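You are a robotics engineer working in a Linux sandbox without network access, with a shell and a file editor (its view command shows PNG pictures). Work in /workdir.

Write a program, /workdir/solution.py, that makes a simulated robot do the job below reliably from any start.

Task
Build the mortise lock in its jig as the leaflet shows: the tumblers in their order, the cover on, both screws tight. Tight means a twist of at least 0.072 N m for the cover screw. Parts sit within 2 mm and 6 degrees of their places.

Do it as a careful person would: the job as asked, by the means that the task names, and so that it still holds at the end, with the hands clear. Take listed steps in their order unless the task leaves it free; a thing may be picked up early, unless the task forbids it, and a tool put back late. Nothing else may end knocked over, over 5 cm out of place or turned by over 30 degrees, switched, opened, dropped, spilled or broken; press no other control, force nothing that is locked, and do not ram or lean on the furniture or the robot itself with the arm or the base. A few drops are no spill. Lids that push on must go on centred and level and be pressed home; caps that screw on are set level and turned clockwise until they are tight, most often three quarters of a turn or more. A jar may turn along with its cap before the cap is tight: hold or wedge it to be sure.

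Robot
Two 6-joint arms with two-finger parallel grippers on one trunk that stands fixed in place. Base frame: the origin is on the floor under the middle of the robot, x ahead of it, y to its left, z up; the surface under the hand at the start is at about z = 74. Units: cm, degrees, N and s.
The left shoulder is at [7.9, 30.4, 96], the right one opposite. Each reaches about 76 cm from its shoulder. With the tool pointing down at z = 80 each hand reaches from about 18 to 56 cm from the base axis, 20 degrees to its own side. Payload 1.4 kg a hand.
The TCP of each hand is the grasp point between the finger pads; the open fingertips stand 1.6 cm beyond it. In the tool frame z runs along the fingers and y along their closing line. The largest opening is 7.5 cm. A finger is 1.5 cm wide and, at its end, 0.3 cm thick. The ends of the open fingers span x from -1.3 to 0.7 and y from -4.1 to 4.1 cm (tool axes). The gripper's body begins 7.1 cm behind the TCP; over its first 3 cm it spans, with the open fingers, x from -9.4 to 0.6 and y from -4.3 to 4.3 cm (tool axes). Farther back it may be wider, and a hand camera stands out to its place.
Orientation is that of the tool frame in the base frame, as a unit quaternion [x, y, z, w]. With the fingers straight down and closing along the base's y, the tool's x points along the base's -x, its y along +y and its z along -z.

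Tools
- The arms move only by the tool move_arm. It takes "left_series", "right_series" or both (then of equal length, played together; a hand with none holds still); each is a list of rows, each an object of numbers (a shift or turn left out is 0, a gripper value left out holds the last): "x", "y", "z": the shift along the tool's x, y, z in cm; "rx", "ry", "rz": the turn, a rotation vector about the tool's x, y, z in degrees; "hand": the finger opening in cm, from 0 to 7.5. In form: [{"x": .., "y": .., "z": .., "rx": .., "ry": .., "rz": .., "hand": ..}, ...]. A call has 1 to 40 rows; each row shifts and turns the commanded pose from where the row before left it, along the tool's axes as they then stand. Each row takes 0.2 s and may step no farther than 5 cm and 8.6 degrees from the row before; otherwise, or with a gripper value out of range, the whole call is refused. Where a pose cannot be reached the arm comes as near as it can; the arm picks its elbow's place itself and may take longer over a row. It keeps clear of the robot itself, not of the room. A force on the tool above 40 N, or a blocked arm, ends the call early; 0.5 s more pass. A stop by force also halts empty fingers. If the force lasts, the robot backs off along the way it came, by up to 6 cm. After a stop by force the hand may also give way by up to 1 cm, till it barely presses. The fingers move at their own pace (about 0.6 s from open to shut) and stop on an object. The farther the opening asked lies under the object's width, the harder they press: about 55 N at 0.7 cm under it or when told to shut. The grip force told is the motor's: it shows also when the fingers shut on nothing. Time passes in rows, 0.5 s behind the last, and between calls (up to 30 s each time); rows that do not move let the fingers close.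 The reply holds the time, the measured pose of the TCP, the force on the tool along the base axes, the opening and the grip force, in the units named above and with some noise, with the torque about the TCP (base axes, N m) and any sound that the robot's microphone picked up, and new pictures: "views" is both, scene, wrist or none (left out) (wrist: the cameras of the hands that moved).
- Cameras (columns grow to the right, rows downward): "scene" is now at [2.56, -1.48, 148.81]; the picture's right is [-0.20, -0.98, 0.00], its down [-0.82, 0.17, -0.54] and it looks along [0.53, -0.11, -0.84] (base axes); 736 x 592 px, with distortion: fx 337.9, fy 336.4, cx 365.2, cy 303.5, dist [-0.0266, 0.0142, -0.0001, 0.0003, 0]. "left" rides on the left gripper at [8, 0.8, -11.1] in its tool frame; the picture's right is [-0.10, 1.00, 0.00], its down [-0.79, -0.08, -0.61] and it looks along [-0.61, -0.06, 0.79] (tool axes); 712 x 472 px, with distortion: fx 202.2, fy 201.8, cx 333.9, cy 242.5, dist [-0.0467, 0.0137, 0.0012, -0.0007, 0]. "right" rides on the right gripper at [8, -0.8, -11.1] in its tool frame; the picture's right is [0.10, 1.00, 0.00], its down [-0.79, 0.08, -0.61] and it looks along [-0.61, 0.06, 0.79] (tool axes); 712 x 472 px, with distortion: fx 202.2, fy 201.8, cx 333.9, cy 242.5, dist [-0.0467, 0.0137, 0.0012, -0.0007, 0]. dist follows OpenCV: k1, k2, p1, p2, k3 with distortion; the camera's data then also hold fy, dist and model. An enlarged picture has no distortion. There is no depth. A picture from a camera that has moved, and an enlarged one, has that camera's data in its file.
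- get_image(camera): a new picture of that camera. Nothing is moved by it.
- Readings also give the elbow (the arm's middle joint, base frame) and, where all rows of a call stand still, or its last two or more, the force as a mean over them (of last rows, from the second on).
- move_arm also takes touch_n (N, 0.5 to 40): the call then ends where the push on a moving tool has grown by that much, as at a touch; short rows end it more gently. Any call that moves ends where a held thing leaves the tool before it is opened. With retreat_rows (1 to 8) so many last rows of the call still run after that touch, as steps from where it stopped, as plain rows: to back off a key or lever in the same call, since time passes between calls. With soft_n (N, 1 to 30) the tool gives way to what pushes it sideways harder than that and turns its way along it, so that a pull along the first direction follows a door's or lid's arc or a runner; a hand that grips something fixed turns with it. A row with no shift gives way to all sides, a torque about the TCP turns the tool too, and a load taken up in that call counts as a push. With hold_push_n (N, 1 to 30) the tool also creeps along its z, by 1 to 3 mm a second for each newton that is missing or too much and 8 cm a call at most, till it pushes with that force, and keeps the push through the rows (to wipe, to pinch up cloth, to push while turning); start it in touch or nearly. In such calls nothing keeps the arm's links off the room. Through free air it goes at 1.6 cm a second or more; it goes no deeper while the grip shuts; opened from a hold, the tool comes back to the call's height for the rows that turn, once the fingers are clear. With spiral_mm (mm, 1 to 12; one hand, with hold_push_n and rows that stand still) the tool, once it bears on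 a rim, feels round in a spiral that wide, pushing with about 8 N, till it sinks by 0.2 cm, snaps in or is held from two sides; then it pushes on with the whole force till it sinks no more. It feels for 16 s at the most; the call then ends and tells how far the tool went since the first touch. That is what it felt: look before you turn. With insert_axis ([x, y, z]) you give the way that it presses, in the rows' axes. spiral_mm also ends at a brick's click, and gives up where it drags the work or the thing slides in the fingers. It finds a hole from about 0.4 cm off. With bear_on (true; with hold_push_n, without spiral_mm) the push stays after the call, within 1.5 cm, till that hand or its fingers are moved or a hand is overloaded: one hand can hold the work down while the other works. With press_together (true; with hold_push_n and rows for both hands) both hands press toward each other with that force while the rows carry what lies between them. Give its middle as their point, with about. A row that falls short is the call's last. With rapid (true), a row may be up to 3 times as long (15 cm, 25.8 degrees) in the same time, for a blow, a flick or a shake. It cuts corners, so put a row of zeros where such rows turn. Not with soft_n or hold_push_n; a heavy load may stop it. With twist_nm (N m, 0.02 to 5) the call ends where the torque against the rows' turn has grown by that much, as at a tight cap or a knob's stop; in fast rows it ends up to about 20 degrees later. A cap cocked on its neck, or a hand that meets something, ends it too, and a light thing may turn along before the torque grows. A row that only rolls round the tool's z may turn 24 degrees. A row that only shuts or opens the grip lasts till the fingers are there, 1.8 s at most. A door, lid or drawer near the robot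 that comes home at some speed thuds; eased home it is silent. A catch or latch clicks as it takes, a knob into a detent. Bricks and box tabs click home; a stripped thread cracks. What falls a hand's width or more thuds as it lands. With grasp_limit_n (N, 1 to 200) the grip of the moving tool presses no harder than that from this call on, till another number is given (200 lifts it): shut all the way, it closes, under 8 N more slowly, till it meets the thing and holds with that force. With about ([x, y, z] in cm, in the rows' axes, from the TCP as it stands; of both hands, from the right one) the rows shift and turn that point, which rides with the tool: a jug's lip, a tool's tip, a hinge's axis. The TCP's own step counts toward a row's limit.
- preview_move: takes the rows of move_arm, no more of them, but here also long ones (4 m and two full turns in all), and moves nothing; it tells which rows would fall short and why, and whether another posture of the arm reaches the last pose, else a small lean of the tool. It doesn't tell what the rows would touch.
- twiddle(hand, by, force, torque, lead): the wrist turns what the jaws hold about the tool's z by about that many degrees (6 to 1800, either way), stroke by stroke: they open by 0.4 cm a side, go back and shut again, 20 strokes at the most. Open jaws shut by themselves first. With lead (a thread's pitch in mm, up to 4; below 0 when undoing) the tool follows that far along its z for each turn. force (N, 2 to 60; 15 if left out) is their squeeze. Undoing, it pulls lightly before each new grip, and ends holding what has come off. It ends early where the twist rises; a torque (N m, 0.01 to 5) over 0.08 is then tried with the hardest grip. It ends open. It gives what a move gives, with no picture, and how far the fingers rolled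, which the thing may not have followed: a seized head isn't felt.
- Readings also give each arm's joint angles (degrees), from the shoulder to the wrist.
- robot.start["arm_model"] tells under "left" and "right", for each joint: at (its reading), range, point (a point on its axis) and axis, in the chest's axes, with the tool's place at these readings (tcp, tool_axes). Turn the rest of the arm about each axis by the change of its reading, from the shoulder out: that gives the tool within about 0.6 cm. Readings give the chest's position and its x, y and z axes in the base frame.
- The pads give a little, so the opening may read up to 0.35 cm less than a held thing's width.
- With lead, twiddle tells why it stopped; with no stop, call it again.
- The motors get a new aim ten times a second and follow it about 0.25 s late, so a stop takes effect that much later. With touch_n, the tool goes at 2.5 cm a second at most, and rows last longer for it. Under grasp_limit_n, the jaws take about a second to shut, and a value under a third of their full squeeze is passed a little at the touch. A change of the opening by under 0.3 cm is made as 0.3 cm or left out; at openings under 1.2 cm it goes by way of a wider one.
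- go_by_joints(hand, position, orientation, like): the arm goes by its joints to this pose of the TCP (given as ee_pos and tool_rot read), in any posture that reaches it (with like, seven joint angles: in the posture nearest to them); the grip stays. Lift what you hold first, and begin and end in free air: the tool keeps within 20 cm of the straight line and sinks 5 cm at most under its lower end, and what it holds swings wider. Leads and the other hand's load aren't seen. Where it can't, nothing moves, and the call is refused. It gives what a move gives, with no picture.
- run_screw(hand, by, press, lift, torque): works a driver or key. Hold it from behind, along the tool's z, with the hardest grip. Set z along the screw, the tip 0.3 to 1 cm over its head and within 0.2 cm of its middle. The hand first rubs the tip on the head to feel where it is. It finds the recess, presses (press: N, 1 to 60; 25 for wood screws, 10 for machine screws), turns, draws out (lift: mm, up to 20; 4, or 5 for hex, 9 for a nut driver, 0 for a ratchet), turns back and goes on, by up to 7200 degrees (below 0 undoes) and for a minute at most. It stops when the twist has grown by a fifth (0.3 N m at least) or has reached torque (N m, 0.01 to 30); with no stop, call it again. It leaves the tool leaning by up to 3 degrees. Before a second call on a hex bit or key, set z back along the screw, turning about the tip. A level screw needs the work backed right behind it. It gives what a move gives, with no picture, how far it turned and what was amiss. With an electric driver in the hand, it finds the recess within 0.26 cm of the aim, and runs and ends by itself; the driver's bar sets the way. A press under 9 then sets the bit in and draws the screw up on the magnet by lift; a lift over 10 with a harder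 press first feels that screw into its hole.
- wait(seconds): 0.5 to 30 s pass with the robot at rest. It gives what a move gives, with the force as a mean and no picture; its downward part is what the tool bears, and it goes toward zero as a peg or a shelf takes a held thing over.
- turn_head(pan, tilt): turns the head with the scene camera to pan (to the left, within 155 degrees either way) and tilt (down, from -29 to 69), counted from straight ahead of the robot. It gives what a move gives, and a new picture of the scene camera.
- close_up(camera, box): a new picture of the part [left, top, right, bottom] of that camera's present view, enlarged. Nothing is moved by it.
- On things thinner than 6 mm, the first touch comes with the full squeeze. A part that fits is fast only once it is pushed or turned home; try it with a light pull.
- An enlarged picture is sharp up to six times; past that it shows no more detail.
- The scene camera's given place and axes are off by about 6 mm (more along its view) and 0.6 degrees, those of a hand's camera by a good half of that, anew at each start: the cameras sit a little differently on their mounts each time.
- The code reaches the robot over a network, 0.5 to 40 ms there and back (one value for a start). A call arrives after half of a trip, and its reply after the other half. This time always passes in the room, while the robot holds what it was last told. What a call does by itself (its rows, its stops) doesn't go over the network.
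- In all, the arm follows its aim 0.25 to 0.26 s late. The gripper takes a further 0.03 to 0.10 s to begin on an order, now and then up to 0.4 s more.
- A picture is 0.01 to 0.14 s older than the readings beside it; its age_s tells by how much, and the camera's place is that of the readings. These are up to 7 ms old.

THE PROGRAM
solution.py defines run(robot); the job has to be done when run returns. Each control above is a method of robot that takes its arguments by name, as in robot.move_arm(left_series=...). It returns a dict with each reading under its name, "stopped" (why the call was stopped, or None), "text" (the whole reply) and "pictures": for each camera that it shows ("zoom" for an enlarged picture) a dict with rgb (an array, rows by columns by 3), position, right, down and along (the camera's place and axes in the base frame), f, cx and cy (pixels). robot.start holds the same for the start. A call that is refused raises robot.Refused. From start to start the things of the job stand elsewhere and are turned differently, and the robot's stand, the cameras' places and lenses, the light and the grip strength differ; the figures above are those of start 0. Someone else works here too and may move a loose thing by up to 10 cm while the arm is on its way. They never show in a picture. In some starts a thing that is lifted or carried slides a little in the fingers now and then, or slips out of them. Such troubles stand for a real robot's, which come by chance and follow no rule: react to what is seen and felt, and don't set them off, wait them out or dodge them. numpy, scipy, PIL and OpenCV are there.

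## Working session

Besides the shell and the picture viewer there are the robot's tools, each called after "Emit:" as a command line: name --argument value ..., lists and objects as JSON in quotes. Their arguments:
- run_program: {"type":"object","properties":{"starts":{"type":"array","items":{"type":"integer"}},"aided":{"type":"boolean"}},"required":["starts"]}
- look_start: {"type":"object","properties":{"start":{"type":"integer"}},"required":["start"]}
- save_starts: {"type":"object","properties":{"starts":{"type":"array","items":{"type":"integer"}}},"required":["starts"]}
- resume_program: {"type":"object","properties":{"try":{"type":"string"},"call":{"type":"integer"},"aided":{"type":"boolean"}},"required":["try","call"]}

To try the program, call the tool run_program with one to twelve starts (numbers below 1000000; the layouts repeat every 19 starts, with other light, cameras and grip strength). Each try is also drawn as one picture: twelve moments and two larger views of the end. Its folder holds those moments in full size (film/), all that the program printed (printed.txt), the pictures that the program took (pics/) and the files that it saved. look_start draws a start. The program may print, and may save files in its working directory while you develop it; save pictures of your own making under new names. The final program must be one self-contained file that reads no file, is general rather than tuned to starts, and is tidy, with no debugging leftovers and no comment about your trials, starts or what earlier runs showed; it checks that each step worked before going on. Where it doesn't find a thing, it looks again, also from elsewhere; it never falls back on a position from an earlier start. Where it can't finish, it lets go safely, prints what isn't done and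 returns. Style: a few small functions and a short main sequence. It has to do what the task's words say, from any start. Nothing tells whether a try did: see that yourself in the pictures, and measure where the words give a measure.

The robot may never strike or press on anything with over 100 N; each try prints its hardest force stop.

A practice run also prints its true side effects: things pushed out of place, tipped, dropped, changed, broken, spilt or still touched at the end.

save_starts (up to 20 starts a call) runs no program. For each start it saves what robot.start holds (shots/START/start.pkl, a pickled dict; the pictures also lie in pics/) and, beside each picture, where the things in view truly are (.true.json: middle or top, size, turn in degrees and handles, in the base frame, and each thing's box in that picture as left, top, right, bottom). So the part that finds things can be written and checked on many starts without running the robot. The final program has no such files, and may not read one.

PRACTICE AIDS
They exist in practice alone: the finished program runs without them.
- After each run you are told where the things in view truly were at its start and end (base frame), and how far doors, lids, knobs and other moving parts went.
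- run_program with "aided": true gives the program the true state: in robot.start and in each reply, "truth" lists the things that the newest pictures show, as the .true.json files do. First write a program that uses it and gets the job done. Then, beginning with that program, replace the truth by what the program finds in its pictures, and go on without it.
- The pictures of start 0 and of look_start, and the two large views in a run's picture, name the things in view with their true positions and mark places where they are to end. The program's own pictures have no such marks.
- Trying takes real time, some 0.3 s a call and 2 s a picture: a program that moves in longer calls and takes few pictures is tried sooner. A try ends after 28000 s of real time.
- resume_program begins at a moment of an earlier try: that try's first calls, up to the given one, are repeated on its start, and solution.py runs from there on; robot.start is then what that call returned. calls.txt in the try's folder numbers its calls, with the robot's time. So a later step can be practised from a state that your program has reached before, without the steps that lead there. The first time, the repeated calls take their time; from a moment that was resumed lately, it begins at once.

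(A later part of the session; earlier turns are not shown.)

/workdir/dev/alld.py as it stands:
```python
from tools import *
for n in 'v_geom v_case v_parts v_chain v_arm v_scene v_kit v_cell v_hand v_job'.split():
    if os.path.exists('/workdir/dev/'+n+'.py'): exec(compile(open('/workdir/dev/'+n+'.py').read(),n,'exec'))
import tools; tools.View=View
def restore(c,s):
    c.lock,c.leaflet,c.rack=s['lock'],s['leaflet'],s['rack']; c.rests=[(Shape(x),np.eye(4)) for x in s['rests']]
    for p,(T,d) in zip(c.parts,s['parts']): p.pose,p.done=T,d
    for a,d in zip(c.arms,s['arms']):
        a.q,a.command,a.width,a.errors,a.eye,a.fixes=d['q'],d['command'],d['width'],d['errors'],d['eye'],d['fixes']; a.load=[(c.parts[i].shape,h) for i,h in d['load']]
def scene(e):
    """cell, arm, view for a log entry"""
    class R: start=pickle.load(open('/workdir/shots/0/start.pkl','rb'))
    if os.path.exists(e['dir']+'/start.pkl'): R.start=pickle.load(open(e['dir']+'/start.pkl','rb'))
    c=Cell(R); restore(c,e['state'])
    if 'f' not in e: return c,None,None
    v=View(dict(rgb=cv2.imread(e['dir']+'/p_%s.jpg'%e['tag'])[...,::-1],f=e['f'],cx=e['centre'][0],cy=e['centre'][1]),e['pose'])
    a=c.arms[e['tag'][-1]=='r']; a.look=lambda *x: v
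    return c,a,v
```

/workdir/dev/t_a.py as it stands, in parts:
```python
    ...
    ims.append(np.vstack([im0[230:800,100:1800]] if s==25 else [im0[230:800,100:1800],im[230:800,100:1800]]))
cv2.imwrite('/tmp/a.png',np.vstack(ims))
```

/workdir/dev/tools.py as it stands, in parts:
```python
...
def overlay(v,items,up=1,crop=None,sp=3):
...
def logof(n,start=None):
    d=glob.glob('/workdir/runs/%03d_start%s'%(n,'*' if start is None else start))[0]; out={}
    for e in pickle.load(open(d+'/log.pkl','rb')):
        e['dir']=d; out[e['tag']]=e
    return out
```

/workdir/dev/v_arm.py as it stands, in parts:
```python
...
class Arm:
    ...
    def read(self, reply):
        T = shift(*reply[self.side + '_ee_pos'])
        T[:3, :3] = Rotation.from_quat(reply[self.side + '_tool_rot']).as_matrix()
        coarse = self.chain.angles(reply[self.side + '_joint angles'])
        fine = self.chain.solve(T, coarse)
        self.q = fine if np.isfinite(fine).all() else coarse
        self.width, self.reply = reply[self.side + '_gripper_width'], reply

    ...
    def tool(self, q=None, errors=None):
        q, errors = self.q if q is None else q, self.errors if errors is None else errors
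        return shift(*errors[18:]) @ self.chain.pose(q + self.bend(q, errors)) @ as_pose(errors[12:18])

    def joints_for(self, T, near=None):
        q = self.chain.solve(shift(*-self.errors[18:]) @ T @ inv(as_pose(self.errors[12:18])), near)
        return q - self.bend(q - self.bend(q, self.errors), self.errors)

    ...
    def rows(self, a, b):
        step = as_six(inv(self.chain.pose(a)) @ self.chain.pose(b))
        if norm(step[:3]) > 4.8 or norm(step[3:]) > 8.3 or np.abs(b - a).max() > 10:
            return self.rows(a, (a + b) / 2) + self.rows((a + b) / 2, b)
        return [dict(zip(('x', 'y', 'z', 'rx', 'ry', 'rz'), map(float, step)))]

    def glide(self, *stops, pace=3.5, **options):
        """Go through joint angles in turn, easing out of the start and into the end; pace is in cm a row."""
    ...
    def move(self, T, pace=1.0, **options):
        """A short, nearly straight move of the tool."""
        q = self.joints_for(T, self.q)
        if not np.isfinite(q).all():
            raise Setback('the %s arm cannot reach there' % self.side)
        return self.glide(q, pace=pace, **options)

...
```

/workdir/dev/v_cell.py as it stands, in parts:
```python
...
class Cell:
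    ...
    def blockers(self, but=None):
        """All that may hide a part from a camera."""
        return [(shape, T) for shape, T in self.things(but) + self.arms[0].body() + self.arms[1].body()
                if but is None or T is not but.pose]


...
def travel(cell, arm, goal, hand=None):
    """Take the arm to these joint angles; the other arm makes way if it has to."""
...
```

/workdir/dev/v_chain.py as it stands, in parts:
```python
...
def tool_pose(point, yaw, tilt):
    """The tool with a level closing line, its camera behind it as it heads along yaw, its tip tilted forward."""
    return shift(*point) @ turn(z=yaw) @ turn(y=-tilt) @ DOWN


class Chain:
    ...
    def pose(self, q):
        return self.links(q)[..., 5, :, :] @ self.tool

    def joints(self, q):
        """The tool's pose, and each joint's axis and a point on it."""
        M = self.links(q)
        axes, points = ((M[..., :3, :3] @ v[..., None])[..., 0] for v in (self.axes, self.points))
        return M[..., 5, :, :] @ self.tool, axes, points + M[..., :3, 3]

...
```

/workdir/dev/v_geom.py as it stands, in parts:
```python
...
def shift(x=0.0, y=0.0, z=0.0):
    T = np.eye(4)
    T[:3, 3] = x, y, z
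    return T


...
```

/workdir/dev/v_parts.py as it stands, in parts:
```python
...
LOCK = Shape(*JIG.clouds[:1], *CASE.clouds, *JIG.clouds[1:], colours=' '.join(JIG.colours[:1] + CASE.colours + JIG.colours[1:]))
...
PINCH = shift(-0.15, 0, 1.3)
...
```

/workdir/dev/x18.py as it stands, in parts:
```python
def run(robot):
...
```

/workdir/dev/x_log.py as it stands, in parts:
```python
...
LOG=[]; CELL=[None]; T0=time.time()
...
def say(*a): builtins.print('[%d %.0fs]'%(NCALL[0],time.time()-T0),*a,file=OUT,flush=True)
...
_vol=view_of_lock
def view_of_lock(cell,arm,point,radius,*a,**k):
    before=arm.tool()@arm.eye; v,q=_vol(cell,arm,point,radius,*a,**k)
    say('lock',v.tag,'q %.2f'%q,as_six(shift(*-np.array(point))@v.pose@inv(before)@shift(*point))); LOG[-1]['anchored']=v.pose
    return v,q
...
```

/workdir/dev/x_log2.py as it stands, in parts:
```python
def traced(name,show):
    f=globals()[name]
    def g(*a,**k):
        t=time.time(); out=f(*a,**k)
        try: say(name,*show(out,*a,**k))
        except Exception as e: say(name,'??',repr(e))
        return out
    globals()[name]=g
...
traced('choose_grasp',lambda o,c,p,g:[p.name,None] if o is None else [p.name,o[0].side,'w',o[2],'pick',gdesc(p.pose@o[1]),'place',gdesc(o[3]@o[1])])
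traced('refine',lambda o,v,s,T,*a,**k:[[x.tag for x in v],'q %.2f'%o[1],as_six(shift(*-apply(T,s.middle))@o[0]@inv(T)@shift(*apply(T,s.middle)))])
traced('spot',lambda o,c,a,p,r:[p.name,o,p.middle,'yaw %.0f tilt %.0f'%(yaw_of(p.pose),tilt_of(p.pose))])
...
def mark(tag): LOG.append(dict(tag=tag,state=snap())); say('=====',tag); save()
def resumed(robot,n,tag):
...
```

Emit:
run_program --starts '[19]'

```text
start 19: the program ran to its end; ended at 582 s after 398 calls; force stops 0; side effects: mortise case is still touched; mortise rocker is still touched; picture: runs/021_start19/film.png
truly, at the start (base frame, cm): latch bolt middle [51.6, 31.4, 74.8], turned -113.0 degrees; bolt spring middle [43.0, 10.1, 75.1], turned -90.0 degrees; spindle follower middle [32.8, 8.9, 75.6], turned 60.0 degrees; return rocker middle [50.9, 7.3, 74.7], turned 31.0 degrees; throw cam middle [38.7, 6.2, 75.2], turned -104.0 degrees; clutch motor middle [33.7, -2.1, 74.7], turned 178.0 degrees; deadbolt middle [51.2, -63.9, 74.8], turned -40.0 degrees; brass tumbler middle [33.0, -39.8, 75.4], turned -92.0 degrees; black tumbler middle [32.8, -45.3, 75.4], turned -92.0 degrees; steel tumbler middle [33.2, -34.3, 75.4], turned -92.0 degrees; bolt switch middle [29.7, -57.1, 74.7], turned -27.0 degrees; mortise cover middle [29.0, -20.2, 76.1], turned 73.0 degrees; cover screw middle [26.8, -37.0, 74.6], turned -178.0 degrees; cover screw middle [45.1, -39.6, 74.8], turned -82.0 degrees; cover plate rest middle [31.9, -13.0, 74.7], turned -92.0 degrees; bolt parts board middle [37.2, -41.4, 74.8], turned -92.0 degrees
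truly, at the end (base frame, cm): latch bolt middle [51.6, 31.4, 74.8], turned -113.0 degrees; bolt spring middle [48.8, -9.1, 75.7], turned -90.0 degrees; spindle follower middle [46.5, -12.2, 75.9], turned -90.0 degrees; return rocker middle [49.0, -15.1, 76.0], turned -89.0 degrees; throw cam middle [43.1, -16.5, 75.8], turned -91.0 degrees; clutch motor middle [42.9, -12.8, 75.7], turned -90.0 degrees; deadbolt middle [51.2, -63.9, 74.8], turned -40.0 degrees; brass tumbler middle [33.0, -39.8, 75.4], turned -92.0 degrees; black tumbler middle [32.8, -45.3, 75.4], turned -92.0 degrees; steel tumbler middle [33.2, -34.3, 75.4], turned -92.0 degrees; bolt switch middle [44.4, -22.4, 75.7], turned -91.0 degrees; mortise cover middle [29.0, -20.2, 76.1], turned 73.0 degrees; cover screw middle [26.8, -37.0, 74.6], turned -178.0 degrees; cover screw middle [45.1, -39.6, 74.8], turned -82.0 degrees; mortise case middle [45.4, -15.0, 76.0], turned -90.0 degrees; mortise lock leaflet middle [68.3, -6.7, 87.3], turned -94.0 degrees
truly, parts that move: way bar (green end pushed in: it drives in; red: o slides from -5 (shut) to 5 (open) mm: 5 at the start, 5 to 5 on the way, 5 at the end
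```

```bash
cd /workdir; cat runs/021_start19/log.txt | cut -c1-170 | head -150
```

```text
[11 20s] lock [ 46.11 -14.9   75.05] []
[13 30s] eye [-0.23  0.01 -0.13  0.34 -0.11  0.12]
[14 31s] lock 0014l q 0.73 [ 1.17 -0.11  0.84  1.07 -2.61 -3.66]
[16 36s] lock 0016l q 0.81 [-0.47 -0.   -0.44  0.36  1.3   0.8 ]
[18 43s] lock 0018l q 0.75 [ 0.17 -0.01  0.16  0.67 -0.66  0.01]
[21 51s] lock 0021l q 0.76 [-0.23 -0.03 -0.08  0.32  0.04 -0.26]
[24 58s] lock 0024l q 0.78 [-0.03  0.25 -0.18 -0.07  0.    0.29]
[27 67s] lock 0027l q 0.77 [ 0.03 -0.04  0.09  0.39 -0.45 -0.19]
[29 71s] lock 0029l q 0.80 [-0.03 -0.03 -0.21  0.15  0.37 -0.03]
[29 71s] [ 0.43 -1.36  0.83 -0.41 -0.48  4.75  0.    0.08  0.03  0.35  0.47  0.    0.17  0.03  0.05  0.03  0.25  0.09  0.32 -0.73  0.01]
[29 71s] [0.07 0.14 0.21 0.2  0.46 0.31]
[32 82s] eye [ 0.15  0.1  -0.22  0.34 -0.17  0.26]
[33 83s] lock 0033r q 0.83 [ 0.75  0.02  0.77  1.18 -1.16 -6.7 ]
[35 88s] lock 0035r q 0.86 [ 1.16  0.77  0.09 -0.44 -0.18  0.52]
[37 92s] lock 0037r q 0.86 [ 0.21 -0.1   0.22  0.11 -0.48  0.12]
[40 100s] lock 0040r q 0.87 [-0.14 -0.18 -0.01 -0.44 -0.56 -0.39]
[42 103s] lock 0042r q 0.85 [ 0.09 -0.04  0.08  0.19  0.27  0.17]
[44 110s] lock 0044r q 0.81 [ 0.06 -0.17 -0.09 -0.94  0.22 -0.06]
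[46 114s] lock 0046r q 0.85 [-0.06  0.22 -0.   -0.35  0.54  0.53]
[46 114s] [ 0.6  -1.57  1.19 -1.17  1.19  6.68 -0.    0.07  0.02  0.34 -0.01  0.    0.17 -0.01 -0.02  0.07  0.29  0.16  0.69 -0.39  0.03]
[46 114s] [0.09 0.19 0.12 0.4  0.56 0.54]
[46 114s] ===== switch
[46 114s] choose_grasp switch right w 2.0 pick h-25 t24 place h-90 t24
[48 118s] refine ['0048r'] q 0.90 [-0.2   0.08  0.19 -1.8   0.31 -1.91]
[48 118s] spot switch True [ 30.1  -57.47  75.29] yaw 64 tilt 2
[48 119s] choose_grasp switch right w 2.0 pick h-26 t24 place h-90 t24
[50 120s]   settle 1 [-0.05 -0.09 -0.06]
[54 123s]   settle 4 [-0.04  0.05 -0.13]
[55 124s]   grip 0 1.9 26.3
[57 127s] refine ['0057r'] q 0.85 [ 0.06 -0.02  0.17 -0.6  -0.08 -0.83]
[59 141s] post_observer h-90 t60 [-12.  22.   4.] own [-1. 13.  8.]
[60 142s] lock 0060r q 0.75 [ 0.14 -0.02  0.03 -0.06 -0.33 -0.2 ]
[61 143s] lock 0061l q 0.74 [ 0.12  0.11 -0.25  0.31  0.35 -0.37]
[61 144s] refine ['0060r', '0061l'] q 0.80 [ 0.   -0.18 -0.13  3.48 -0.52  0.04]
[63 146s]   settle 2 [ 0.03  0.01 -0.12]
[64 147s] lock 0064r q 0.77 [-0.03 -0.07 -0.01  0.01 -0.19 -0.49]
[65 149s] lock 0065l q 0.70 [-0.15  0.08 -0.13  0.27  0.48 -0.27]
[65 149s] refine ['0064r', '0065l'] q 0.78 [-0.01  0.05  0.05 -1.55  0.28 -0.14]
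[65 149s] misplaced [ 0.   -0.01  0.62 -1.79  0.17 -0.01]
[69 165s] press_in [ 0.18 -0.16  0.15] [2.9, 1.8, 1.6]
[70 166s] lock 0070r q 0.75 [-0.16  0.19 -0.04  0.03 -0.04 -0.18]
[71 167s] lock 0071l q 0.71 [-0.17 -0.04 -0.28  0.34  0.56 -0.35]
[71 167s] refine ['0070r', '0071l'] q 0.85 [ 0.   -0.01  0.01 -0.46  0.01  0.4 ]
[71 167s] misplaced [ 0.02  0.    0.13 -1.25 -0.1   0.2 ]
[73 170s]   grip 2.5 2.5 0.1
[75 172s] lock 0075r q 0.74 [ 0.11  0.04 -0.03 -0.   -0.35 -0.07]
[76 173s] lock 0076l q 0.71 [-0.12 -0.06 -0.22  0.34  0.58 -0.38]
[76 173s] refine ['0075r', '0076l'] q 0.84 [ 0.03 -0.01  0.1  -0.61 -0.08 -0.66]
[76 173s] misplaced [ 0.03 -0.01  0.1  -0.61 -0.08 -0.66]
[76 173s] ===== motor
[76 174s] choose_grasp motor left w 1.8 pick h-91 t30 place h0 t30
[78 177s] refine ['0078l'] q 0.85 [-0.01 -0.2  -0.17 -0.7   0.25  0.71]
[78 177s] spot motor True [34.28 -1.82 74.66] yaw -91 tilt 1
[78 177s] choose_grasp motor left w 1.8 pick h-91 t31 place h0 t30
[83 181s]   settle 4 [ 0.05  0.01 -0.01]
[85 183s]   settle 2 [ 0.02 -0.04  0.06]
[86 184s]   grip 0 1.7 26.2
[88 186s] refine ['0088l'] q 0.73 [ 0.01 -0.07  0.01  0.18 -0.09 -0.1 ]
[91 208s] post_observer h90 t60 [  1. -25.   5.] own [-13.   1.   7.]
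[92 209s] lock 0092l q 0.79 [-0.11 -0.25  0.22 -0.    0.14 -0.11]
[93 211s] lock 0093r q 0.81 [ 0.14 -0.42  0.23  0.5   0.09 -0.32]
[93 211s] refine ['0092l', '0093r'] q 0.76 [ 0.01 -0.01 -0.02  0.44  0.54 -0.36]
[100 220s]   settle 7 [-0.08  0.   -0.03]
[101 220s] lock 0101l q 0.77 [ 0.01  0.05 -0.14  0.05  0.02 -0.31]
[102 222s] lock 0102r q 0.79 [ 0.08  0.19  0.12  0.59 -0.1  -0.34]
[102 222s] refine ['0101l', '0102r'] q 0.73 [-0.01  0.02  0.01  1.51 -0.17 -0.16]
[102 222s] misplaced [-0.08  0.07  0.54  1.57  0.06 -0.15]
[109 229s]   settle 7 [-0.19  0.09 -0.06]
[110 230s] lock 0110l q 0.77 [ 0.    0.01  0.02  0.11  0.2  -0.31]
[111 231s] lock 0111r q 0.80 [ 0.02  0.08  0.09  0.62 -0.02 -0.29]
[111 231s] refine ['0110l', '0111r'] q 0.76 [-0.    0.    0.    0.24  0.03  0.14]
[111 231s] misplaced [-0.19  0.1   0.66  0.36  0.25  0.07]
[118 238s]   settle 7 [ 0.04 -0.1   0.08]
[119 239s] lock 0119l q 0.76 [-0.04 -0.08  0.07 -0.04  0.08 -0.3 ]
[120 240s] lock 0120r q 0.80 [ 0.02  0.11  0.09  0.67  0.04 -0.28]
[120 240s] refine ['0119l', '0120r'] q 0.76 [ 0.01 -0.01 -0.01 -1.21  0.09 -0.13]
[120 240s] misplaced [ 0.02 -0.19  0.85 -1.41 -0.04 -0.08]
[124 256s] press_in [ 0.43 -0.45  0.54] [0.8, 1.3, 3.2]
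[125 257s] lock 0125l q 0.77 [-0.03 -0.02  0.06 -0.06  0.06 -0.29]
[126 258s] lock 0126r q 0.81 [-0.02  0.11  0.09  0.68  0.05 -0.24]
[126 258s] refine ['0125l', '0126r'] q 0.75 [ 0.01 -0.    0.    0.14 -0.4  -0.02]
[126 258s] misplaced [ 0.44 -0.5   0.62 -0.98 -1.72 -0.01]
[133 268s]   settle 7 [-0.02  0.01 -0.14]
[134 269s] lock 0134l q 0.77 [-0.04 -0.04 -0.04  0.    0.07 -0.39]
[135 270s] lock 0135r q 0.79 [ 0.02  0.12  0.11  0.74  0.11 -0.25]
[135 270s] refine ['0134l', '0135r'] q 0.74 [-0.01 -0.01  0.01 -0.45  0.04 -0.4 ]
[135 270s] misplaced [-0.08 -0.04  0.53 -0.68  0.04 -0.47]
[137 272s]   settle 2 [ 0.01 -0.02  0.04]
[138 273s] lock 0138l q 0.77 [ 0.04  0.04 -0.01  0.01  0.04 -0.32]
[139 274s] lock 0139r q 0.75 [ 0.03 -0.    0.15  0.26  0.06  0.04]
[139 274s] refine ['0138l', '0139r'] q 0.77 [ 0.01  0.   -0.   -0.04 -0.21  0.3 ]
[139 274s] misplaced [ 0.05  0.03  0.73 -0.11 -0.13  0.23]
[140 276s] press_in [ 0.05 -0.05  0.09] [1.0, -2.6, 5.5]
[141 277s] lock 0141l q 0.75 [ 0.01  0.04  0.04  0.02  0.02 -0.28]
[142 279s] lock 0142r q 0.80 [-0.04  0.13  0.02  0.75  0.11 -0.21]
[142 279s] refine ['0141l', '0142r'] q 0.74 [-0.02  0.    0.02 -0.12  0.12  0.14]
[142 279s] misplaced [ 0.05 -0.    0.15  0.02  0.11  0.32]
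[144 281s]   grip 2.3 2.3 0.0
[146 283s] lock 0146l q 0.73 [-0.12 -0.07 -0.23  0.21  0.22 -0.41]
[147 284s] lock 0147r q 0.82 [ 0.02  0.1   0.12  0.75  0.12 -0.19]
[147 285s] refine ['0146l', '0147r'] q 0.80 [ 0.04  0.01  0.11  0.48 -0.56  0.6 ]
[147 285s] misplaced [ 0.04  0.01  0.11  0.48 -0.56  0.6 ]
[147 285s] ===== latch
[147 285s] choose_grasp latch left w 0.69 pick h-22 t24 place h0 t24
[149 289s] refine ['0149l'] q 0.92 [ 0.09 -0.04 -0.11 -0.12 -0.51  0.04]
[149 289s] spot latch True [51.39 31.53 74.34] yaw -23 tilt 1
[149 289s] choose_grasp latch None
[149 289s] ===== spring
[149 290s] choose_grasp spring right w 1.2 pick h1 t23 place h0 t24
[151 295s] refine ['0151r'] q 0.87 [0.09 0.01 0.03 1.41 2.71 0.15]
[151 295s] spot spring True [43.8  10.44 74.97] yaw -0 tilt 3
[151 295s] choose_grasp spring right w 1.2 pick h-0 t21 place h0 t24
[154 298s]   settle 2 [-0.01  0.05 -0.07]
[158 303s]   settle 4 [-0.02  0.01  0.48]
[159 305s]   grip 0 1.08 26.8
[161 308s] refine ['0161r'] q 0.87 [-0.19  0.02 -0.25 -0.8  -0.66  0.34]
[163 316s] post_observer h-90 t60 [ 1. 25.  5.] own [-12.  -1.   9.]
[164 317s] lock 0164r q 0.82 [ 0.    0.13  0.03  0.16 -0.31  0.06]
[165 318s] lock 0165l q 0.77 [ 0.4   0.47  0.49 -0.21 -0.18 -0.04]
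[165 319s] refine ['0164r', '0165l'] q 0.80 [-0.06 -0.01  0.05 -1.28  0.03 -0.11]
[172 326s]   settle 7 [0.06 0.04 0.03]
[173 327s] lock 0173r q 0.80 [ 0.01 -0.13 -0.04  0.07 -0.13 -0.04]
[174 327s] lock 0174l q 0.77 [-0.02 -0.07 -0.01 -0.32 -0.   -0.12]
[174 327s] refine ['0173r', '0174l'] q 0.78 [-0.01 -0.    0.02 -0.46  0.49 -0.04]
[174 327s] misplaced [ 0.06 -0.09  1.8  -0.31  0.39 -0.01]
[175 328s]   settle 1 [0.02 0.   0.03]
[176 329s] lock 0176r q 0.79 [ 0.02 -0.08 -0.06  0.13 -0.03 -0.1 ]
[177 330s] lock 0177l q 0.77 [-0.03 -0.02  0.06 -0.28 -0.07 -0.11]
[177 330s] refine ['0176r', '0177l'] q 0.78 [-0.    0.01 -0.01 -0.5  -0.35  0.05]
[177 330s] misplaced [ 0.04 -0.08  1.77 -0.78 -0.09 -0.06]
[179 332s]   settle 2 [ 0.03 -0.01 -0.1 ]
[180 333s] lock 0180r q 0.80 [-0.03  0.11  0.1   0.04 -0.2   0.05]
[181 334s] lock 0181l q 0.77 [-0.03 -0.03  0.05 -0.3  -0.08 -0.12]
[181 334s] refine ['0180r', '0181l'] q 0.79 [ 0.   -0.    0.   -0.4   0.36  0.12]
[181 334s] misplaced [ 0.    0.09  1.8  -0.36  0.1   0.11]
[182 337s] press_in [0.03 0.03 0.03] [-1.1, 0.4, 3.2]
[183 337s] lock 0183r q 0.79 [-0.01  0.08  0.01  0.02 -0.22 -0.05]
[184 338s] lock 0184l q 0.74 [-0.03 -0.03  0.05 -0.34 -0.01 -0.14]
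[184 339s] refine ['0183r', '0184l'] q 0.80 [-0.04  0.02 -0.05 -0.09  4.14  1.23]
[184 339s] misplaced [-0.02  0.12 -0.   -0.34  4.25  1.36]
[186 341s]   grip 1.68 1.68 0.1
[188 343s] lock 0188r q 0.80 [-0.05  0.01 -0.11  0.09 -0.13  0.09]
[189 344s] lock 0189l q 0.75 [-0.04 -0.05  0.05 -0.32 -0.03 -0.18]
[189 344s] refine ['0188r', '0189l'] q 0.83 [ 0.09  0.11 -0.03 -1.66 -0.15  0.11]
[189 344s] misplaced [ 0.09  0.11 -0.03 -1.66 -0.15  0.11]
[189 344s] ===== follower
[189 345s] choose_grasp follower right w 2.27 pick h92 t5 place h-58 t6
[192 352s] refine ['0192r'] q 0.86 [ 0.05 -0.23  0.38 -1.    0.38  0.86]
[192 352s] spot follower True [33.01  9.53 75.9 ] yaw 152 tilt 1
[192 353s] choose_grasp follower right w 2.27 pick h92 t7 place h-58 t6
```

```bash
cd /workdir; cat runs/021_start19/log.txt | cut -c1-170 | tail -n +151 | grep -v " lock 0\|refine" | sed 's/^\[\([0-9]*\) [0-9]*s\]/\1/' | tr -s ' '
```

```text
196 settle 3 [-0.01 0.06 0.06]
199 settle 3 [ 0.05 -0.04 -0.05]
200 grip 0 2.18 25.9
204 post_observer h-69 t59 [ 5. 25. 5.] own [-6. 7. 12.]
213 settle 7 [ 0.06 0.08 -0.09]
215 misplaced [ 0.05 -0.17 0.72 -0.76 -0.11 -0.43]
218 settle 3 [-0. -0.01 -0. ]
220 misplaced [-0.04 0.08 0.92 0.5 -0.03 0.24]
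227 settle 7 [0.04 0.04 0.18]
229 misplaced [ 0.04 -0.03 1.01 -0.43 -0.02 -0.17]
233 press_in [0.43 0.06 0.61] [2.4, 1.8, 2.5]
235 misplaced [ 0.43 0.15 0.66 -0.39 -0.93 0.12]
242 settle 7 [-0.02 -0.06 -0.08]
244 misplaced [ 0.01 -0.04 0.8 0.43 -0.22 0.22]
245 press_in [0.01 0.12 0.05] [-3.5, -1.4, 1.5]
247 misplaced [ 0.04 -0. 0.12 0.44 0.54 -0.09]
249 grip 2.78 2.78 0.2
252 misplaced [-0.01 -0.02 0.1 0.01 -0.42 -0.01]
252 ===== cam
252 choose_grasp cam right w 1.6 pick h92 t6 place h105 t6
255 spot cam True [39.15 6.71 75.48] yaw -13 tilt 1
255 choose_grasp cam right w 1.6 pick h92 t7 place h105 t6
258 settle 2 [-0.07 -0.05 -0.16]
262 settle 4 [-0.01 -0. -0.07]
263 grip 0 1.49 26.2
267 post_observer h-49 t60 [-5. 28. 14.] own [ 3. -9. 12.]
276 settle 7 [ 0.06 -0.08 -0.01]
278 misplaced [-0.01 -0.05 1.84 -0.5 0.14 -0.13]
279 press_in [ 0.02 0.02 -0.02] [-0.5, 1.1, 3.8]
281 misplaced [ 0.03 0. 0.04 0.44 -0.13 -0.27]
283 grip 2.09 2.09 0.1
286 misplaced [-0.05 -0. 0.04 0.04 -0.26 -1.42]
286 ===== rocker
286 choose_grasp rocker right w 1.49 pick h92 t42 place h-30 t42
289 spot rocker True [51.15 7.87 74.88] yaw 122 tilt 1
289 choose_grasp rocker right w 1.49 pick h92 t42 place h-30 t42
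290 settle 0 [ 0.01 -0.05 0.28]
291 settle 1 [-0.07 0.02 0.06]
292 grip 0 1.39 27.3
296 post_observer h-70 t59 [ 5. 25. 5.] own [-12. 8. 5.]
305 settle 7 [-0.14 -0.09 -0.09]
307 misplaced [-0.05 -0.33 1.82 -0.64 0.38 -0.94]
314 settle 7 [0.15 0.18 0.11]
316 misplaced [ 0.18 0.2 2.07 0.14 -0.32 0.23]
321 settle 5 [-0.02 -0.02 -0.03]
323 misplaced [-0.06 0.05 1.85 -0.55 0.26 0.09]
327 press_in [ 0.04 -0.04 0.33] [-2.0, 1.2, 1.8]
329 misplaced [-0.01 -0.01 0.27 -0.58 -0.36 0.49]
336 settle 7 [0.08 0.01 0.09]
338 misplaced [ 0.06 0.09 1.98 0.04 0.25 -0.63]
343 settle 5 [ 0.03 -0. 0.01]
345 misplaced [ 0.08 -0.15 1.93 0.04 0.06 -0.23]
346 settle 1 [ 0.01 -0.01 0.01]
348 misplaced [ 0.08 -0.13 1.94 0.21 -0. -0.27]
352 press_in [0.64 0.05 1.57] [-1.2, 2.5, 7.5]
354 misplaced [ 0.59 0.18 1.67 -1.26 -0.89 0.31]
361 settle 7 [0.12 0.03 0.11]
363 misplaced [ 0.11 0.11 1.91 0.29 -0.17 -0.28]
370 settle 7 [-0. -0.01 -0.02]
372 misplaced [ 0.02 -0.02 1.94 0.11 -0.08 -0.22]
376 press_in [0.07 0.02 0.41] [-0.2, 2.1, 2.5]
378 misplaced [ 0.02 -0.03 0.32 -0.77 -0.14 0.52]
385 settle 7 [ 0.14 -0.01 0.08]
387 misplaced [ 0.21 -0.1 2.06 0.28 -0.21 -0.64]
390 settle 3 [ 0.03 0. -0.08]
392 misplaced [ 0.04 -0.03 1.78 -0.04 -0.24 -0.21]
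396 press_in [ 0.08 -0.15 0.34] [-0.3, 2.4, 2.6]
398 misplaced [ 0.01 -0.04 0.29 -1.17 -0.43 0.68]
398 Traceback (most recent call last):
 File "solution.py", line 1347, in run
 grasp(cell,arm,part,G,width); put_in(cell,arm,part,seat)
 ~~~~~~^^^^^^^^^^^^^^^^^^^^
 File "solution.py", line 1232, in put_in
 raise Setback('the %s does not go in' % part.name)
<run_path>.Setback: the rocker does not go in

398 ===== end
```

```bash
cd /workdir/dev; cat > show.py <<'E'
#!/usr/bin/env python3
"""show.py run[:start] cols tags... : pictures with the state's overlay (r: raw)"""
from alld import *
n,_,s=sys.argv[1].partition(':'); L=logof(int(n),s or None); cols=int(sys.argv[2]); ims=[]; tags=list(L)
for t in sys.argv[3:]:
    raw=t.startswith('r'); t=t.lstrip('r'); t=[k for k in tags if k.startswith('%04d'%int(t))][0]
    c,a,v=scene(L[t]); v.pose=L[t].get('anchored',v.pose)
    items=L[t].get('fitted'); items=[(c.parts[i].shape,T) for i,T in items] if items else [(s,T) for s,T in c.blockers() if s in [p.shape for p in c.parts]]
    im=v.rgb[...,::-1].copy() if raw else overlay(v,items+([(LOCK,c.lock)] if 'anchored' in L[t] and os.environ.get('LOCK') else []),sp=4)
    im=cv2.resize(im,(712,472),interpolation=cv2.INTER_AREA); cv2.putText(im,t,(5,20),0,.7,(0,255,255),2); ims.append(im)
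while len(ims)%cols: ims.append(ims[0]*0)
im=np.vstack([np.hstack(ims[k:k+cols]) for k in range(0,len(ims),cols)]); f=min(1,float(os.environ.get('W',1500))/im.shape[1])
cv2.imwrite('/tmp/a.png',cv2.resize(im,None,fx=f,fy=f,interpolation=cv2.INTER_AREA))
E
chmod +x show.py; python3 - <<'E'
s=open('/workdir/dev/x_log2.py').read()
s=s.replace("traced('refine',lambda o,v,s,T,*a,**k:[[x.tag for x in v],","def fitted(v,s,T):\n    for e in LOG[-4:]:\n        if e['tag'] in [x.tag for x in v]: e['fitted']=[([p.shape for p in CELL[0].parts].index(s),T)]\n    return ','.join(x.tag for x in v)\ntraced('refine',lambda o,v,s,T,*a,**k:[fitted(v,s,o[0]),")
open('/workdir/dev/x_log2.py','w').write(s)
E
./show.py 21 3 64 65 75 76 125 126
```

```text
(no output)
```

View /tmp/a.png

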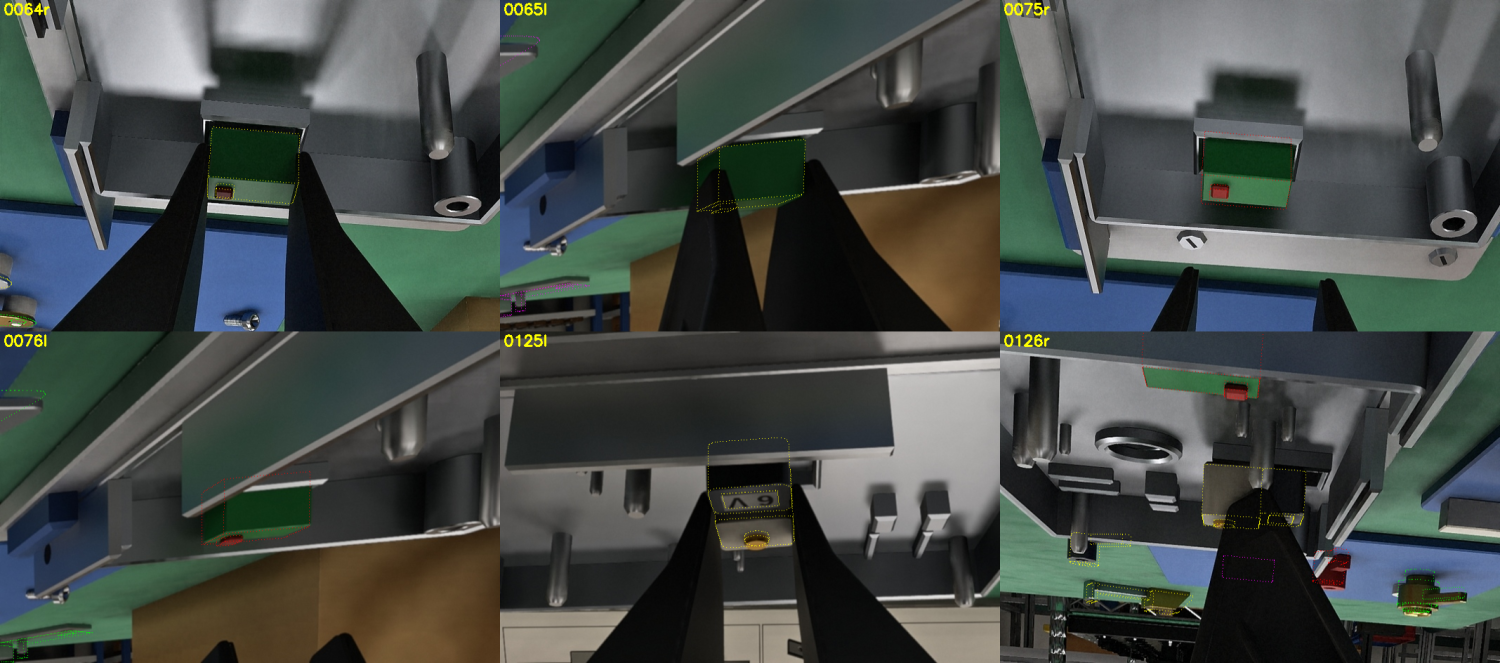

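```bash
cd /workdir; cat runs/016_start26/printed.txt | cut -c1-420 | head -14; cat runs/017_start26/printed.txt | cut -c1-900
```

```text
ramp 0 0.00:-0.31 0.08:-0.17 0.16:-0.16 0.24:-0.10 0.32:0.01 0.40:0.08 0.48:0.17 0.56:0.31 0.64:0.31 0.72:0.47 0.80:0.55 0.72:0.51 0.64:0.50 0.56:0.52 0.48:0.45 0.40:0.45 0.32:0.39 0.24:0.38 0.16:0.33 0.08:0.25 0.00:0.25 -0.08:0.23 -0.16:0.09 -0.24:0.08 -0.32:0.03 -0.40:-0.04 -0.48:-0.09 -0.56:-0.13 -0.64:-0.32 -0.72:-0.53
ramp 1 0.00:-0.71 0.15:-0.60 0.30:-0.59 0.45:-0.61 0.60:-0.58 0.75:-0.14 0.90:-0.09 1.05:-0.00 1.20:0.37 1.35:0.38 1.50:0.36 1.50:0.36 1.35:0.35 1.20:0.39 1.05:0.39 0.90:0.44 0.75:0.44 0.60:0.40 0.45:0.29 0.30:0.37 0.15:0.29 0.00:0.27 -0.15:0.27 -0.30:0.34 -0.45:0.32 -0.60:0.28 -0.75:0.26 -0.90:0.14 -1.05:-0.28 -1.20:-0.25 -1.35:-0.30 -1.50:-0.29
ramp 2 0.00:0.65 0.15:0.47 0.30:0.51 0.45:1.14 0.60:1.31 0.75:1.58 0.90:1.54 1.05:1.62 1.20:1.60 1.35:1.61 1.50:1.89 1.50:1.97 1.35:1.99 1.20:2.03 1.05:1.81 0.90:1.83 0.75:1.38 0.60:1.36 0.45:1.34 0.30:1.42 0.15:0.88 0.00:0.80 -0.15:0.66 -0.30:0.69 -0.45:-0.02 -0.60:-0.21 -0.75:-0.26 -0.90:-0.30 -1.05:-0.37 -1.20:-0.13 -1.35:-0.87 -1.50:-0.81
[ 0.    0.8   0.89 -1.69  0.    0.  ] [ 1.  1.  1. -1.  1.  1.]
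B [[-2.0, -1.3, -5.1], [-1.1, -0.9, -0.3], [1.2, 0.9, 0.9]] descent [0.6 0.8 1.8] [ 0.23  0.74  0.11 -0.12 -0.1  -0.34]
B [[-0.1, 0.6, -0.6], [-1.1, -0.4, 1.6], [1.1, 1.3, 1.8]] descent [ 0.3 -0.6 -1. ] [ 0.04  1.03 -0.   -0.06 -0.4  -0.49]
B [[-1.3, -0.8, -3.3], [0.4, -0.5, 0.1], [-0.0, 0.4, -0.2]] descent [0.1 0.1 3.1] [ 0.06  0.86 -0.23  0.14 -0.4  -0.29]
B [[0.3, -2.1, -1.9], [0.2, -1.0, -1.9], [0.5, -0.0, 0.1]] descent [0.6 1.  5.3] [ 0.37  0.62 -0.34  0.35 -0.13  0.16]
B [[-2.8, 0.1, -1.4], [-1.0, 0.4, 1.9], [1.4, 1.2, 2.8]] descent [1.4 1.  3.3] [ 0.18  0.98 -0.47  0.08 -0.02  0.08]
B [[-2.2, 0.2, -2.0], [0.9, 0.8, 1.1], [2.4, 0.4, 2.1]] descent [0.9 0.3 2. ] [ 0.11  1.08 -0.52  0.33 -0.17 -0.15]
B [[-0.3, -0.9, 0.2], [-0.0, -0.2, 1.4], [-0.7, -0.4, 1.0]] descent [2.1 1.3 1.4] [ 0.18  1.25 -0.36 -0.25 -0.13  0.02]
B [[0.1, -0.5, -0.0], [1.2, 0.2, 0.7], [-0.2, 0.1, -1.7]] descent [1.7 0.9 2. ] [ 0.21  1.21 -0.47  0.05 -0.23 -0.04]
A [[-4.1, -4.8, -5.9], [4.6, 3.0, 5.0], [-1.5, -4.0, -3.4], [-2.9, -1.4, -1.5]] [0.22 0.78 0.25 0.32 0.3  0.3 ] [ 0.02 -0.72 -1.17 -0.33 -0.42 -0.42]
A [[0.1, -0.1, -0.6], [-0.3, 0.1, -1.3], [0.2, -0.7, 0.9], [-0.4, 0.1, -2.0]] [ 0.13  0.78 -0.37  0.35  0.3   0.3 ] [ 0.12 -0.65 -1.27  0.36 -0.36 -0.38]
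[50.1, -4.96, 81.09] [-0.085, 0.981, 0.016, 0.175] [30.2, 51.3, 0.0, 69.2, 40.3, 96.8, 19.1]
ramp 0 0.06:0.03(0.1) 0.12:0.07(0.1) 0.18:0.06(0.2) 0.24:0.11(0.2) 0.30:0.13(0.3) 0.36:0.13(0.3) 0.42:0.18(0.9) 0.48:0.24(1.0) 0.42:0.24(1.0) 0.36:0.23(1.1) 0.30:0.19(1.0) 0.24:0.20(1.1) 0.18:0.13(0.9) 0.12:0.15(1.1) 0.06:0.12(1.2) 0.00:0.02(1.1) -0.06:0.02(1.2) -0.12:-0.01(1.2) -0.18:-0.04(1.3) -0.24:-0.04(1.4) -0.30:-0.07(1.3) -0.36:-0.08(1.3) -0.42:-0.11(1.5) -0.48:-0.22(1.3) -0.42:-0.22(1.3) -0.36:-0.20(1.4) -0.30:-0.16(1.1) -0.24:-0.18(1.3) -0.18:-0.19(1.1) -0.12:-0.10(1.4) -0.06:-0.07(1.4) 0.00:-0.04(1.3)
ramp 3 0.12:-0.00(0.4) 0.24:0.02(0.3) 0.36:0.29(0.1) 0.48:0.30(0.0) 0.60:0.63(2.0) 0.72:0.66(1.7) 0.84:0.68(1.6) 0.96:0.92(0.9) 0.84:0.93(0.7) 0.72:0.93(0.8) 0.60:0.92(0.9) 0.48:0.84(1.2) 0.36:0.51(1.2) 0.24:0.51(1.1) 0.12:0.48(1.1) 0.00:0.25(1.2) -0.12:0.25(1.2) -0.24:-0.02(1.2) -0.36:-0.04(1.0) -0.48:-0.05(1.1) -0.60:-0.30(1.3) -0.72:-0.30(1.3) -0.84:-0.93(0.6) -0.96:-0.94(0.7) -0.84:-0.94(0.7) -0.72:-0.94(0.7) -0.60:-0.91(0.8) -0.48:-0.27(0.9) -0.36:-0.30(1.5) -0.24:-0.29(1.0) -0.12:-0.30(1.1) 0.00:-0.27(1.0)
arc [[0.4, 4.6, 0.9], [-1.0, -3.8, 0.1], [1.4, 3.6, -0.6], [-1.6, -2.2, 1.3], [0.1, 1.5, -1.1], [0.4, -1.4, -0.1], [0.6, 1.1, -0.8], [-0.8, -1.5, 0.8], [0.0, 2.3, -0.0], [-0.5, -3.1, -0.3], [0.7, 4.0, -0.1], [-0.3, -1.4, 1.7]]
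press ['0.4:76.67,-0N', '0.8:76.53,0N', '1.2:76.07,1N', '1.6:75.92,1N', '2.0:75.68,2N', '2.4:75.64,5N', '2.8:75.62,5N', '3.2:75.60,7N', '3.6:75.57,8N', '4.0:75.55,12N']
```

```bash
cd /workdir/dev; cat > x22.py <<'E'


def run(robot):
    cell=resumed(robot,21,'switch')
    try:
        for a in cell.arms[::-1]:
            P=cell.lock[:3,3]+[0,0,0]; side=1 if a.side=='left' else -1
            q0=a.joints_for(tool_pose(P+[-3,3*side,6],-30*side,25)); travel(cell,a,q0,hand=6)
            for j in range(6):
                out=[]
                for s in (1,-1,1,-1):
                    d=np.eye(6)[j]*s*(2.5 if j<3 else 4); a.glide(q0-d); a.glide(q0)
                    v,_=_vol(cell,a,P,7); seen=v.pose@inv(a.eye); out.append(a.joints_for(seen,a.q)-a.q)
                out=np.array(out); say(a.side,j,'half difference',(out[0]+out[2]-out[1]-out[3])/4,'repeat',np.abs(out[:2]-out[2:]).max(0))
            for tilt,where in ((0,[44,-56,74]),(40,[56,-56,74])) if side<0 else ((0,[44,42,74]),):
                T=tool_pose(where,0,tilt)@inv(PINCH); travel(cell,a,a.joints_for(shift(z=4)@T),hand=1.5); a.move(shift(z=.6)@T); rec=[]
                for z in (0,-.7,-1.4,-2.1,-2.8,-3.5,-2.8,-2.1,-1.4):
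                    q=a.joints_for(shift(z=z)@T,a.q); rows=a.rows(a.command,q); a.command=q
                    a.read(robot.move_arm(**{a.side+'_series':rows+[{}]*3})); U,ax,p=a.chain.joints(a.q)
                    F,M=np.array(a.reply[a.side+'_ft_force']),np.array(a.reply[a.side+'_ft_torque'])
                    tau=(ax*(np.cross((U[:3,3]-p)/100,F)+M)).sum(1); rec.append((a.command-a.q,tau)); say(z,((a.tool()-T)@PINCH)[:3,3],F,'lag',a.command-a.q,'tau',tau)
                a.move(shift(z=4)@T)
            travel(cell,a,a.parked)
    except Exception: say(traceback.format_exc())
    mark('end')
E
./m x_log x_log2 x22; sed -n 44,48p ../runs/021_start19/calls.txt
```

```text
44 123.0 s close_up
45 126.8 s move_arm
46 126.9 s close_up
47 131.7 s move_arm
48 131.7 s close_up
```

Emit:
resume_program --try "021_start19" --call 46

```text
start 19: the program ran to its end; ended at 307 s after 185 calls; force stops 0; side effects: none; picture: runs/022_start19/film.png
truly, at the start (base frame, cm): latch bolt middle [51.6, 31.4, 74.8], turned -113.0 degrees; bolt spring middle [43.0, 10.1, 75.1], turned -90.0 degrees; spindle follower middle [32.8, 8.9, 75.6], turned 60.0 degrees; return rocker middle [50.9, 7.3, 74.7], turned 31.0 degrees; throw cam middle [38.7, 6.2, 75.2], turned -104.0 degrees; clutch motor middle [33.7, -2.1, 74.7], turned 178.0 degrees; deadbolt middle [51.2, -63.9, 74.8], turned -40.0 degrees; brass tumbler middle [33.0, -39.8, 75.4], turned -92.0 degrees; black tumbler middle [32.8, -45.3, 75.4], turned -92.0 degrees; steel tumbler middle [33.2, -34.3, 75.4], turned -92.0 degrees; bolt switch middle [29.7, -57.1, 74.7], turned -27.0 degrees; mortise cover middle [29.0, -20.2, 76.1], turned 73.0 degrees; cover screw middle [26.8, -37.0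, 74.6], turned -178.0 degrees; cover screw middle [45.1, -39.6, 74.8], turned -82.0 degrees; cover plate rest middle [31.9, -13.0, 74.7], turned -92.0 degrees; bolt parts board middle [37.2, -41.4, 74.8], turned -92.0 degrees
truly, at the end (base frame, cm): latch bolt middle [51.6, 31.4, 74.8], turned -113.0 degrees; bolt spring middle [43.0, 10.1, 75.1], turned -90.0 degrees; spindle follower middle [32.8, 8.9, 75.6], turned 60.0 degrees; return rocker middle [50.9, 7.3, 74.7], turned 31.0 degrees; throw cam middle [38.7, 6.2, 75.2], turned -104.0 degrees; clutch motor middle [33.7, -2.1, 74.7], turned 178.0 degrees; deadbolt middle [51.2, -63.9, 74.8], turned -40.0 degrees; brass tumbler middle [33.0, -39.8, 75.4], turned -92.0 degrees; black tumbler middle [32.8, -45.3, 75.4], turned -92.0 degrees; steel tumbler middle [33.2, -34.3, 75.4], turned -92.0 degrees; bolt switch middle [29.7, -57.1, 74.7], turned -27.0 degrees; mortise cover middle [29.0, -20.2, 76.1], turned 73.0 degrees; cover screw middle [26.8, -37.0, 74.6], turned -178.0 degrees; cover screw middle [45.1, -39.6, 74.8], turned -82.0 degrees; bolt parts board middle [37.2, -41.4, 74.8], turned -92.0 degrees
truly, parts that move: way bar (green end pushed in: it drives in; red: o slides from -5 (shut) to 5 (open) mm: 5 at the start, 5 to 5 on the way, 5 at the end
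```

```bash
cd /workdir; ls runs | tail -1; cat runs/022*/log.txt | cut -c1-200 | sed 's/^\[\([0-9]*\) [0-9]*s\]/\1/' | tr -s ' '
```

```text
022_start19
59 right 0 half difference [-0.08 0.02 -0.02 0.01 0.05 0.03] repeat [0.21 0.04 0.09 0.04 0.08 0.03]
71 right 1 half difference [-0. -0.09 0.02 0.01 0.06 -0.01] repeat [0.14 0.17 0.2 0.26 0.08 0.1 ]
83 right 2 half difference [-0.03 0.01 0.04 -0.07 -0.06 0.01] repeat [0.12 0.1 0.12 0.11 0.12 0.09]
95 right 3 half difference [-0.04 -0.04 0.11 -0.17 0.04 0.01] repeat [0.06 0.11 0.08 0.06 0.17 0.02]
107 right 4 half difference [ 0.02 0. -0. -0.02 -0.13 -0.02] repeat [0.07 0.05 0.11 0.12 0.04 0.11]
119 right 5 half difference [ 0. 0.02 0.02 -0.04 -0.01 -0.06] repeat [0.21 0.05 0.1 0.17 0.06 0.04]
121 0 [ 0.3 -0.05 0.65] [0.2 0.5 4.5] lag [-0.14 0.67 0.35 -0.41 0.03 0.05] tau [ 0.25 -1.98 -0.92 0.14 0.04 0.01]
121 -0.7 [ 0.29 -0.08 0.62] [ 2.3 -1.9 5.5] lag [-0.1 1.35 0.61 -1.36 0.03 0.09] tau [-0.12 -2.96 -2.04 -0.48 0.25 -0.08]
121 -1.4 [ 0.29 -0.08 0.58] [ 0.9 -1.8 7. ] lag [-0.1 2.08 0.77 -2.25 0.03 0.09] tau [-0.44 -3.36 -1.94 -0.13 0.39 -0.08]
121 -2.1 [ 0.28 -0.11 0.53] [0.5 0.6 9.4] lag [-0.07 2.8 0.92 -3.12 0.03 0.12] tau [ 0.35 -4.09 -1.91 0.33 0.15 0.04]
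121 -2.8 [ 0.26 -0.11 0.48] [-1.4 1.6 11.6] lag [-0.09 3.7 0.71 -3.75 -0.06 0.1 ] tau [ 0.22 -4.61 -1.65 0.93 0.23 0.1 ]
121 -3.5 [ 0.25 -0.13 0.44] [-0.4 2.3 12.2] lag [-0.06 4.5 0.72 -4.56 -0.06 0.13] tau [ 0.77 -5. -1.96 0.8 0.04 0.1 ]
121 -2.8 [ 0.26 -0.12 0.48] [ 0.1 0.9 12.1] lag [-0.08 3.69 0.74 -3.76 -0.06 0.11] tau [ 0.37 -5.19 -2.32 0.52 0.19 0.04]
121 -2.1 [ 0.27 -0.1 0.52] [ 1.3 0.3 10.2] lag [-0.12 2.79 0.9 -3.11 -0.13 0.07] tau [ 0.44 -4.62 -2.35 0.15 0.11 0.02]
121 -1.4 [ 0.27 -0.08 0.56] [-1. 1. 8.] lag [-0.14 2.07 0.73 -2.22 -0.13 0.05] tau [ 0.1 -3.22 -1.18 0.6 0.19 0.06]
125 0 [ 0.2 -0.11 0.89] [-1.7 0.5 2.6] lag [ 0.07 1.1 -0.27 -0. 0.23 -0.15] tau [-0.19 -1.04 -0.22 0.08 -0.07 0.02]
125 -0.7 [ 0.22 -0.16 0.82] [-5.5 2.1 6.5] lag [ 0.11 1.87 -0.09 -0.96 0.25 -0.12] tau [-0.44 -2.25 0.03 0.57 -0.06 0.06]
125 -1.4 [ 0.22 -0.16 0.77] [-9. 3. 10.4] lag [ 0.06 2.83 -0.27 -1.65 0.09 -0.25] tau [-0.95 -3.75 -0.11 0.75 -0.05 0.07]
125 -2.1 [ 0.21 -0.18 0.73] [-10.2 3.7 12. ] lag [ 0.18 3.7 -0.25 -2.57 0.37 -0.34] tau [-0.92 -4.22 -0.02 0.97 -0.13 0.12]
125 -2.8 [ 0.22 -0.2 0.7 ] [-12.9 4.7 15.3] lag [ 0.42 4.51 -0.14 -3.56 1.03 -0.56] tau [-1.24 -5.43 -0.1 1.19 -0.17 0.22]
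125 -3.5 [ 0.23 -0.22 0.65] [-15.5 5.7 18.2] lag [ 0.44 5.49 -0.42 -4.1 0.98 -0.92] tau [-1.44 -6.47 -0.09 1.39 -0.18 0.19]
125 -2.8 [ 0.23 -0.22 0.69] [-12.8 4.1 16.1] lag [ 0.47 4.46 -0.14 -3.42 1.1 -0.92] tau [-1.51 -5.98 -0.54 0.97 -0.11 0.16]
125 -2.1 [ 0.24 -0.2 0.74] [-10.4 2.6 13.7] lag [ 0.48 3.48 0.08 -2.71 1.2 -0.93] tau [-1.56 -5.27 -0.77 0.65 0.01 0.08]
125 -1.4 [ 0.24 -0.19 0.78] [-8.4 2.5 10.4] lag [ 0.47 2.56 0.14 -1.84 1.19 -0.94] tau [-1.08 -3.85 -0.33 0.65 -0.02 0.09]
140 left 0 half difference [-0.15 -0.02 0.08 -0.06 -0.11 -0.07] repeat [0. 0.2 0.49 0.49 0.09 0.05]
152 left 1 half difference [ 0.02 -0.12 0.08 -0.05 0.01 0.02] repeat [0.09 0.06 0.19 0.19 0.02 0.06]
164 left 2 half difference [ 0.06 -0.02 0. -0.02 0.02 0.06] repeat [0.07 0.06 0.11 0.15 0.11 0.09]
176 left 3 half difference [-0.01 -0.02 0.05 -0.09 0.02 0.03] repeat [0.11 0.36 0.6 0.56 0.03 0.03]
188 left 4 half difference [ 0.01 0. -0.07 0.08 -0.05 -0.02] repeat [0.07 0.32 0.44 0.38 0.14 0.06]
200 left 5 half difference [-0.03 -0.1 0.12 -0.11 0.04 -0.03] repeat [0.03 0.09 0.14 0.1 0.12 0.15]
202 0 [0.4 0.08 0.45] [0.5 0.5 0.1] lag [ 0.01 0.39 0.58 -0.27 -0.1 0.08] tau [ 0.16 -0.14 -0.22 -0.12 -0.04 -0.01]
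202 -0.7 [0.74 0.25 0.29] [ 0.4 -0.5 1.8] lag [-0.06 1.23 0.55 -0.14 -0.1 -0.1 ] tau [-0.19 -0.73 -0.4 0.02 0.08 -0.07]
202 -1.4 [0.75 0.23 0.25] [ 0.4 -0.5 5.7] lag [-0.04 2.06 0.7 -1.12 -0.1 -0.08] tau [-0.23 -2.2 -1.08 0.19 0.05 -0.03]
202 -2.1 [0.76 0.26 0.2 ] [-3.1 -1.1 8.3] lag [-0.06 2.76 1.04 -2.28 -0.07 -0.1 ] tau [-0.02 -2.54 -0.29 1.08 -0.08 -0.07]
202 -2.8 [0.77 0.25 0.16] [-2.2 -1.3 10.8] lag [-0.04 3.63 1.12 -3.22 -0.07 -0.08] tau [-0.23 -3.66 -1.03 0.99 -0.05 -0.06]
202 -3.5 [0.76 0.27 0.12] [-5.6 -1.9 14.5] lag [-0.07 4.54 1.11 -4.12 -0.07 -0.11] tau [-0.04 -4.4 -0.44 1.93 -0.12 -0.07]
202 -2.8 [0.76 0.28 0.16] [-3.4 -1.5 11.7] lag [-0.08 3.63 1.11 -3.22 -0.07 -0.12] tau [-0.14 -3.78 -0.76 1.3 -0.1 -0.08]
202 -2.1 [0.76 0.24 0.17] [-1.9 -1.7 9.2] lag [-0.03 2.74 1.01 -2.22 -0.07 -0.07] tau [-0.39 -3.12 -0.85 0.85 0.03 -0.11]
202 -1.4 [0.76 0.22 0.21] [-1.5 0. 5.8] lag [-0.01 1.89 0.9 -1.26 -0.07 -0.05] tau [ 0.21 -1.93 -0.5 0.57 -0.2 -0.02]
204 ===== end
```

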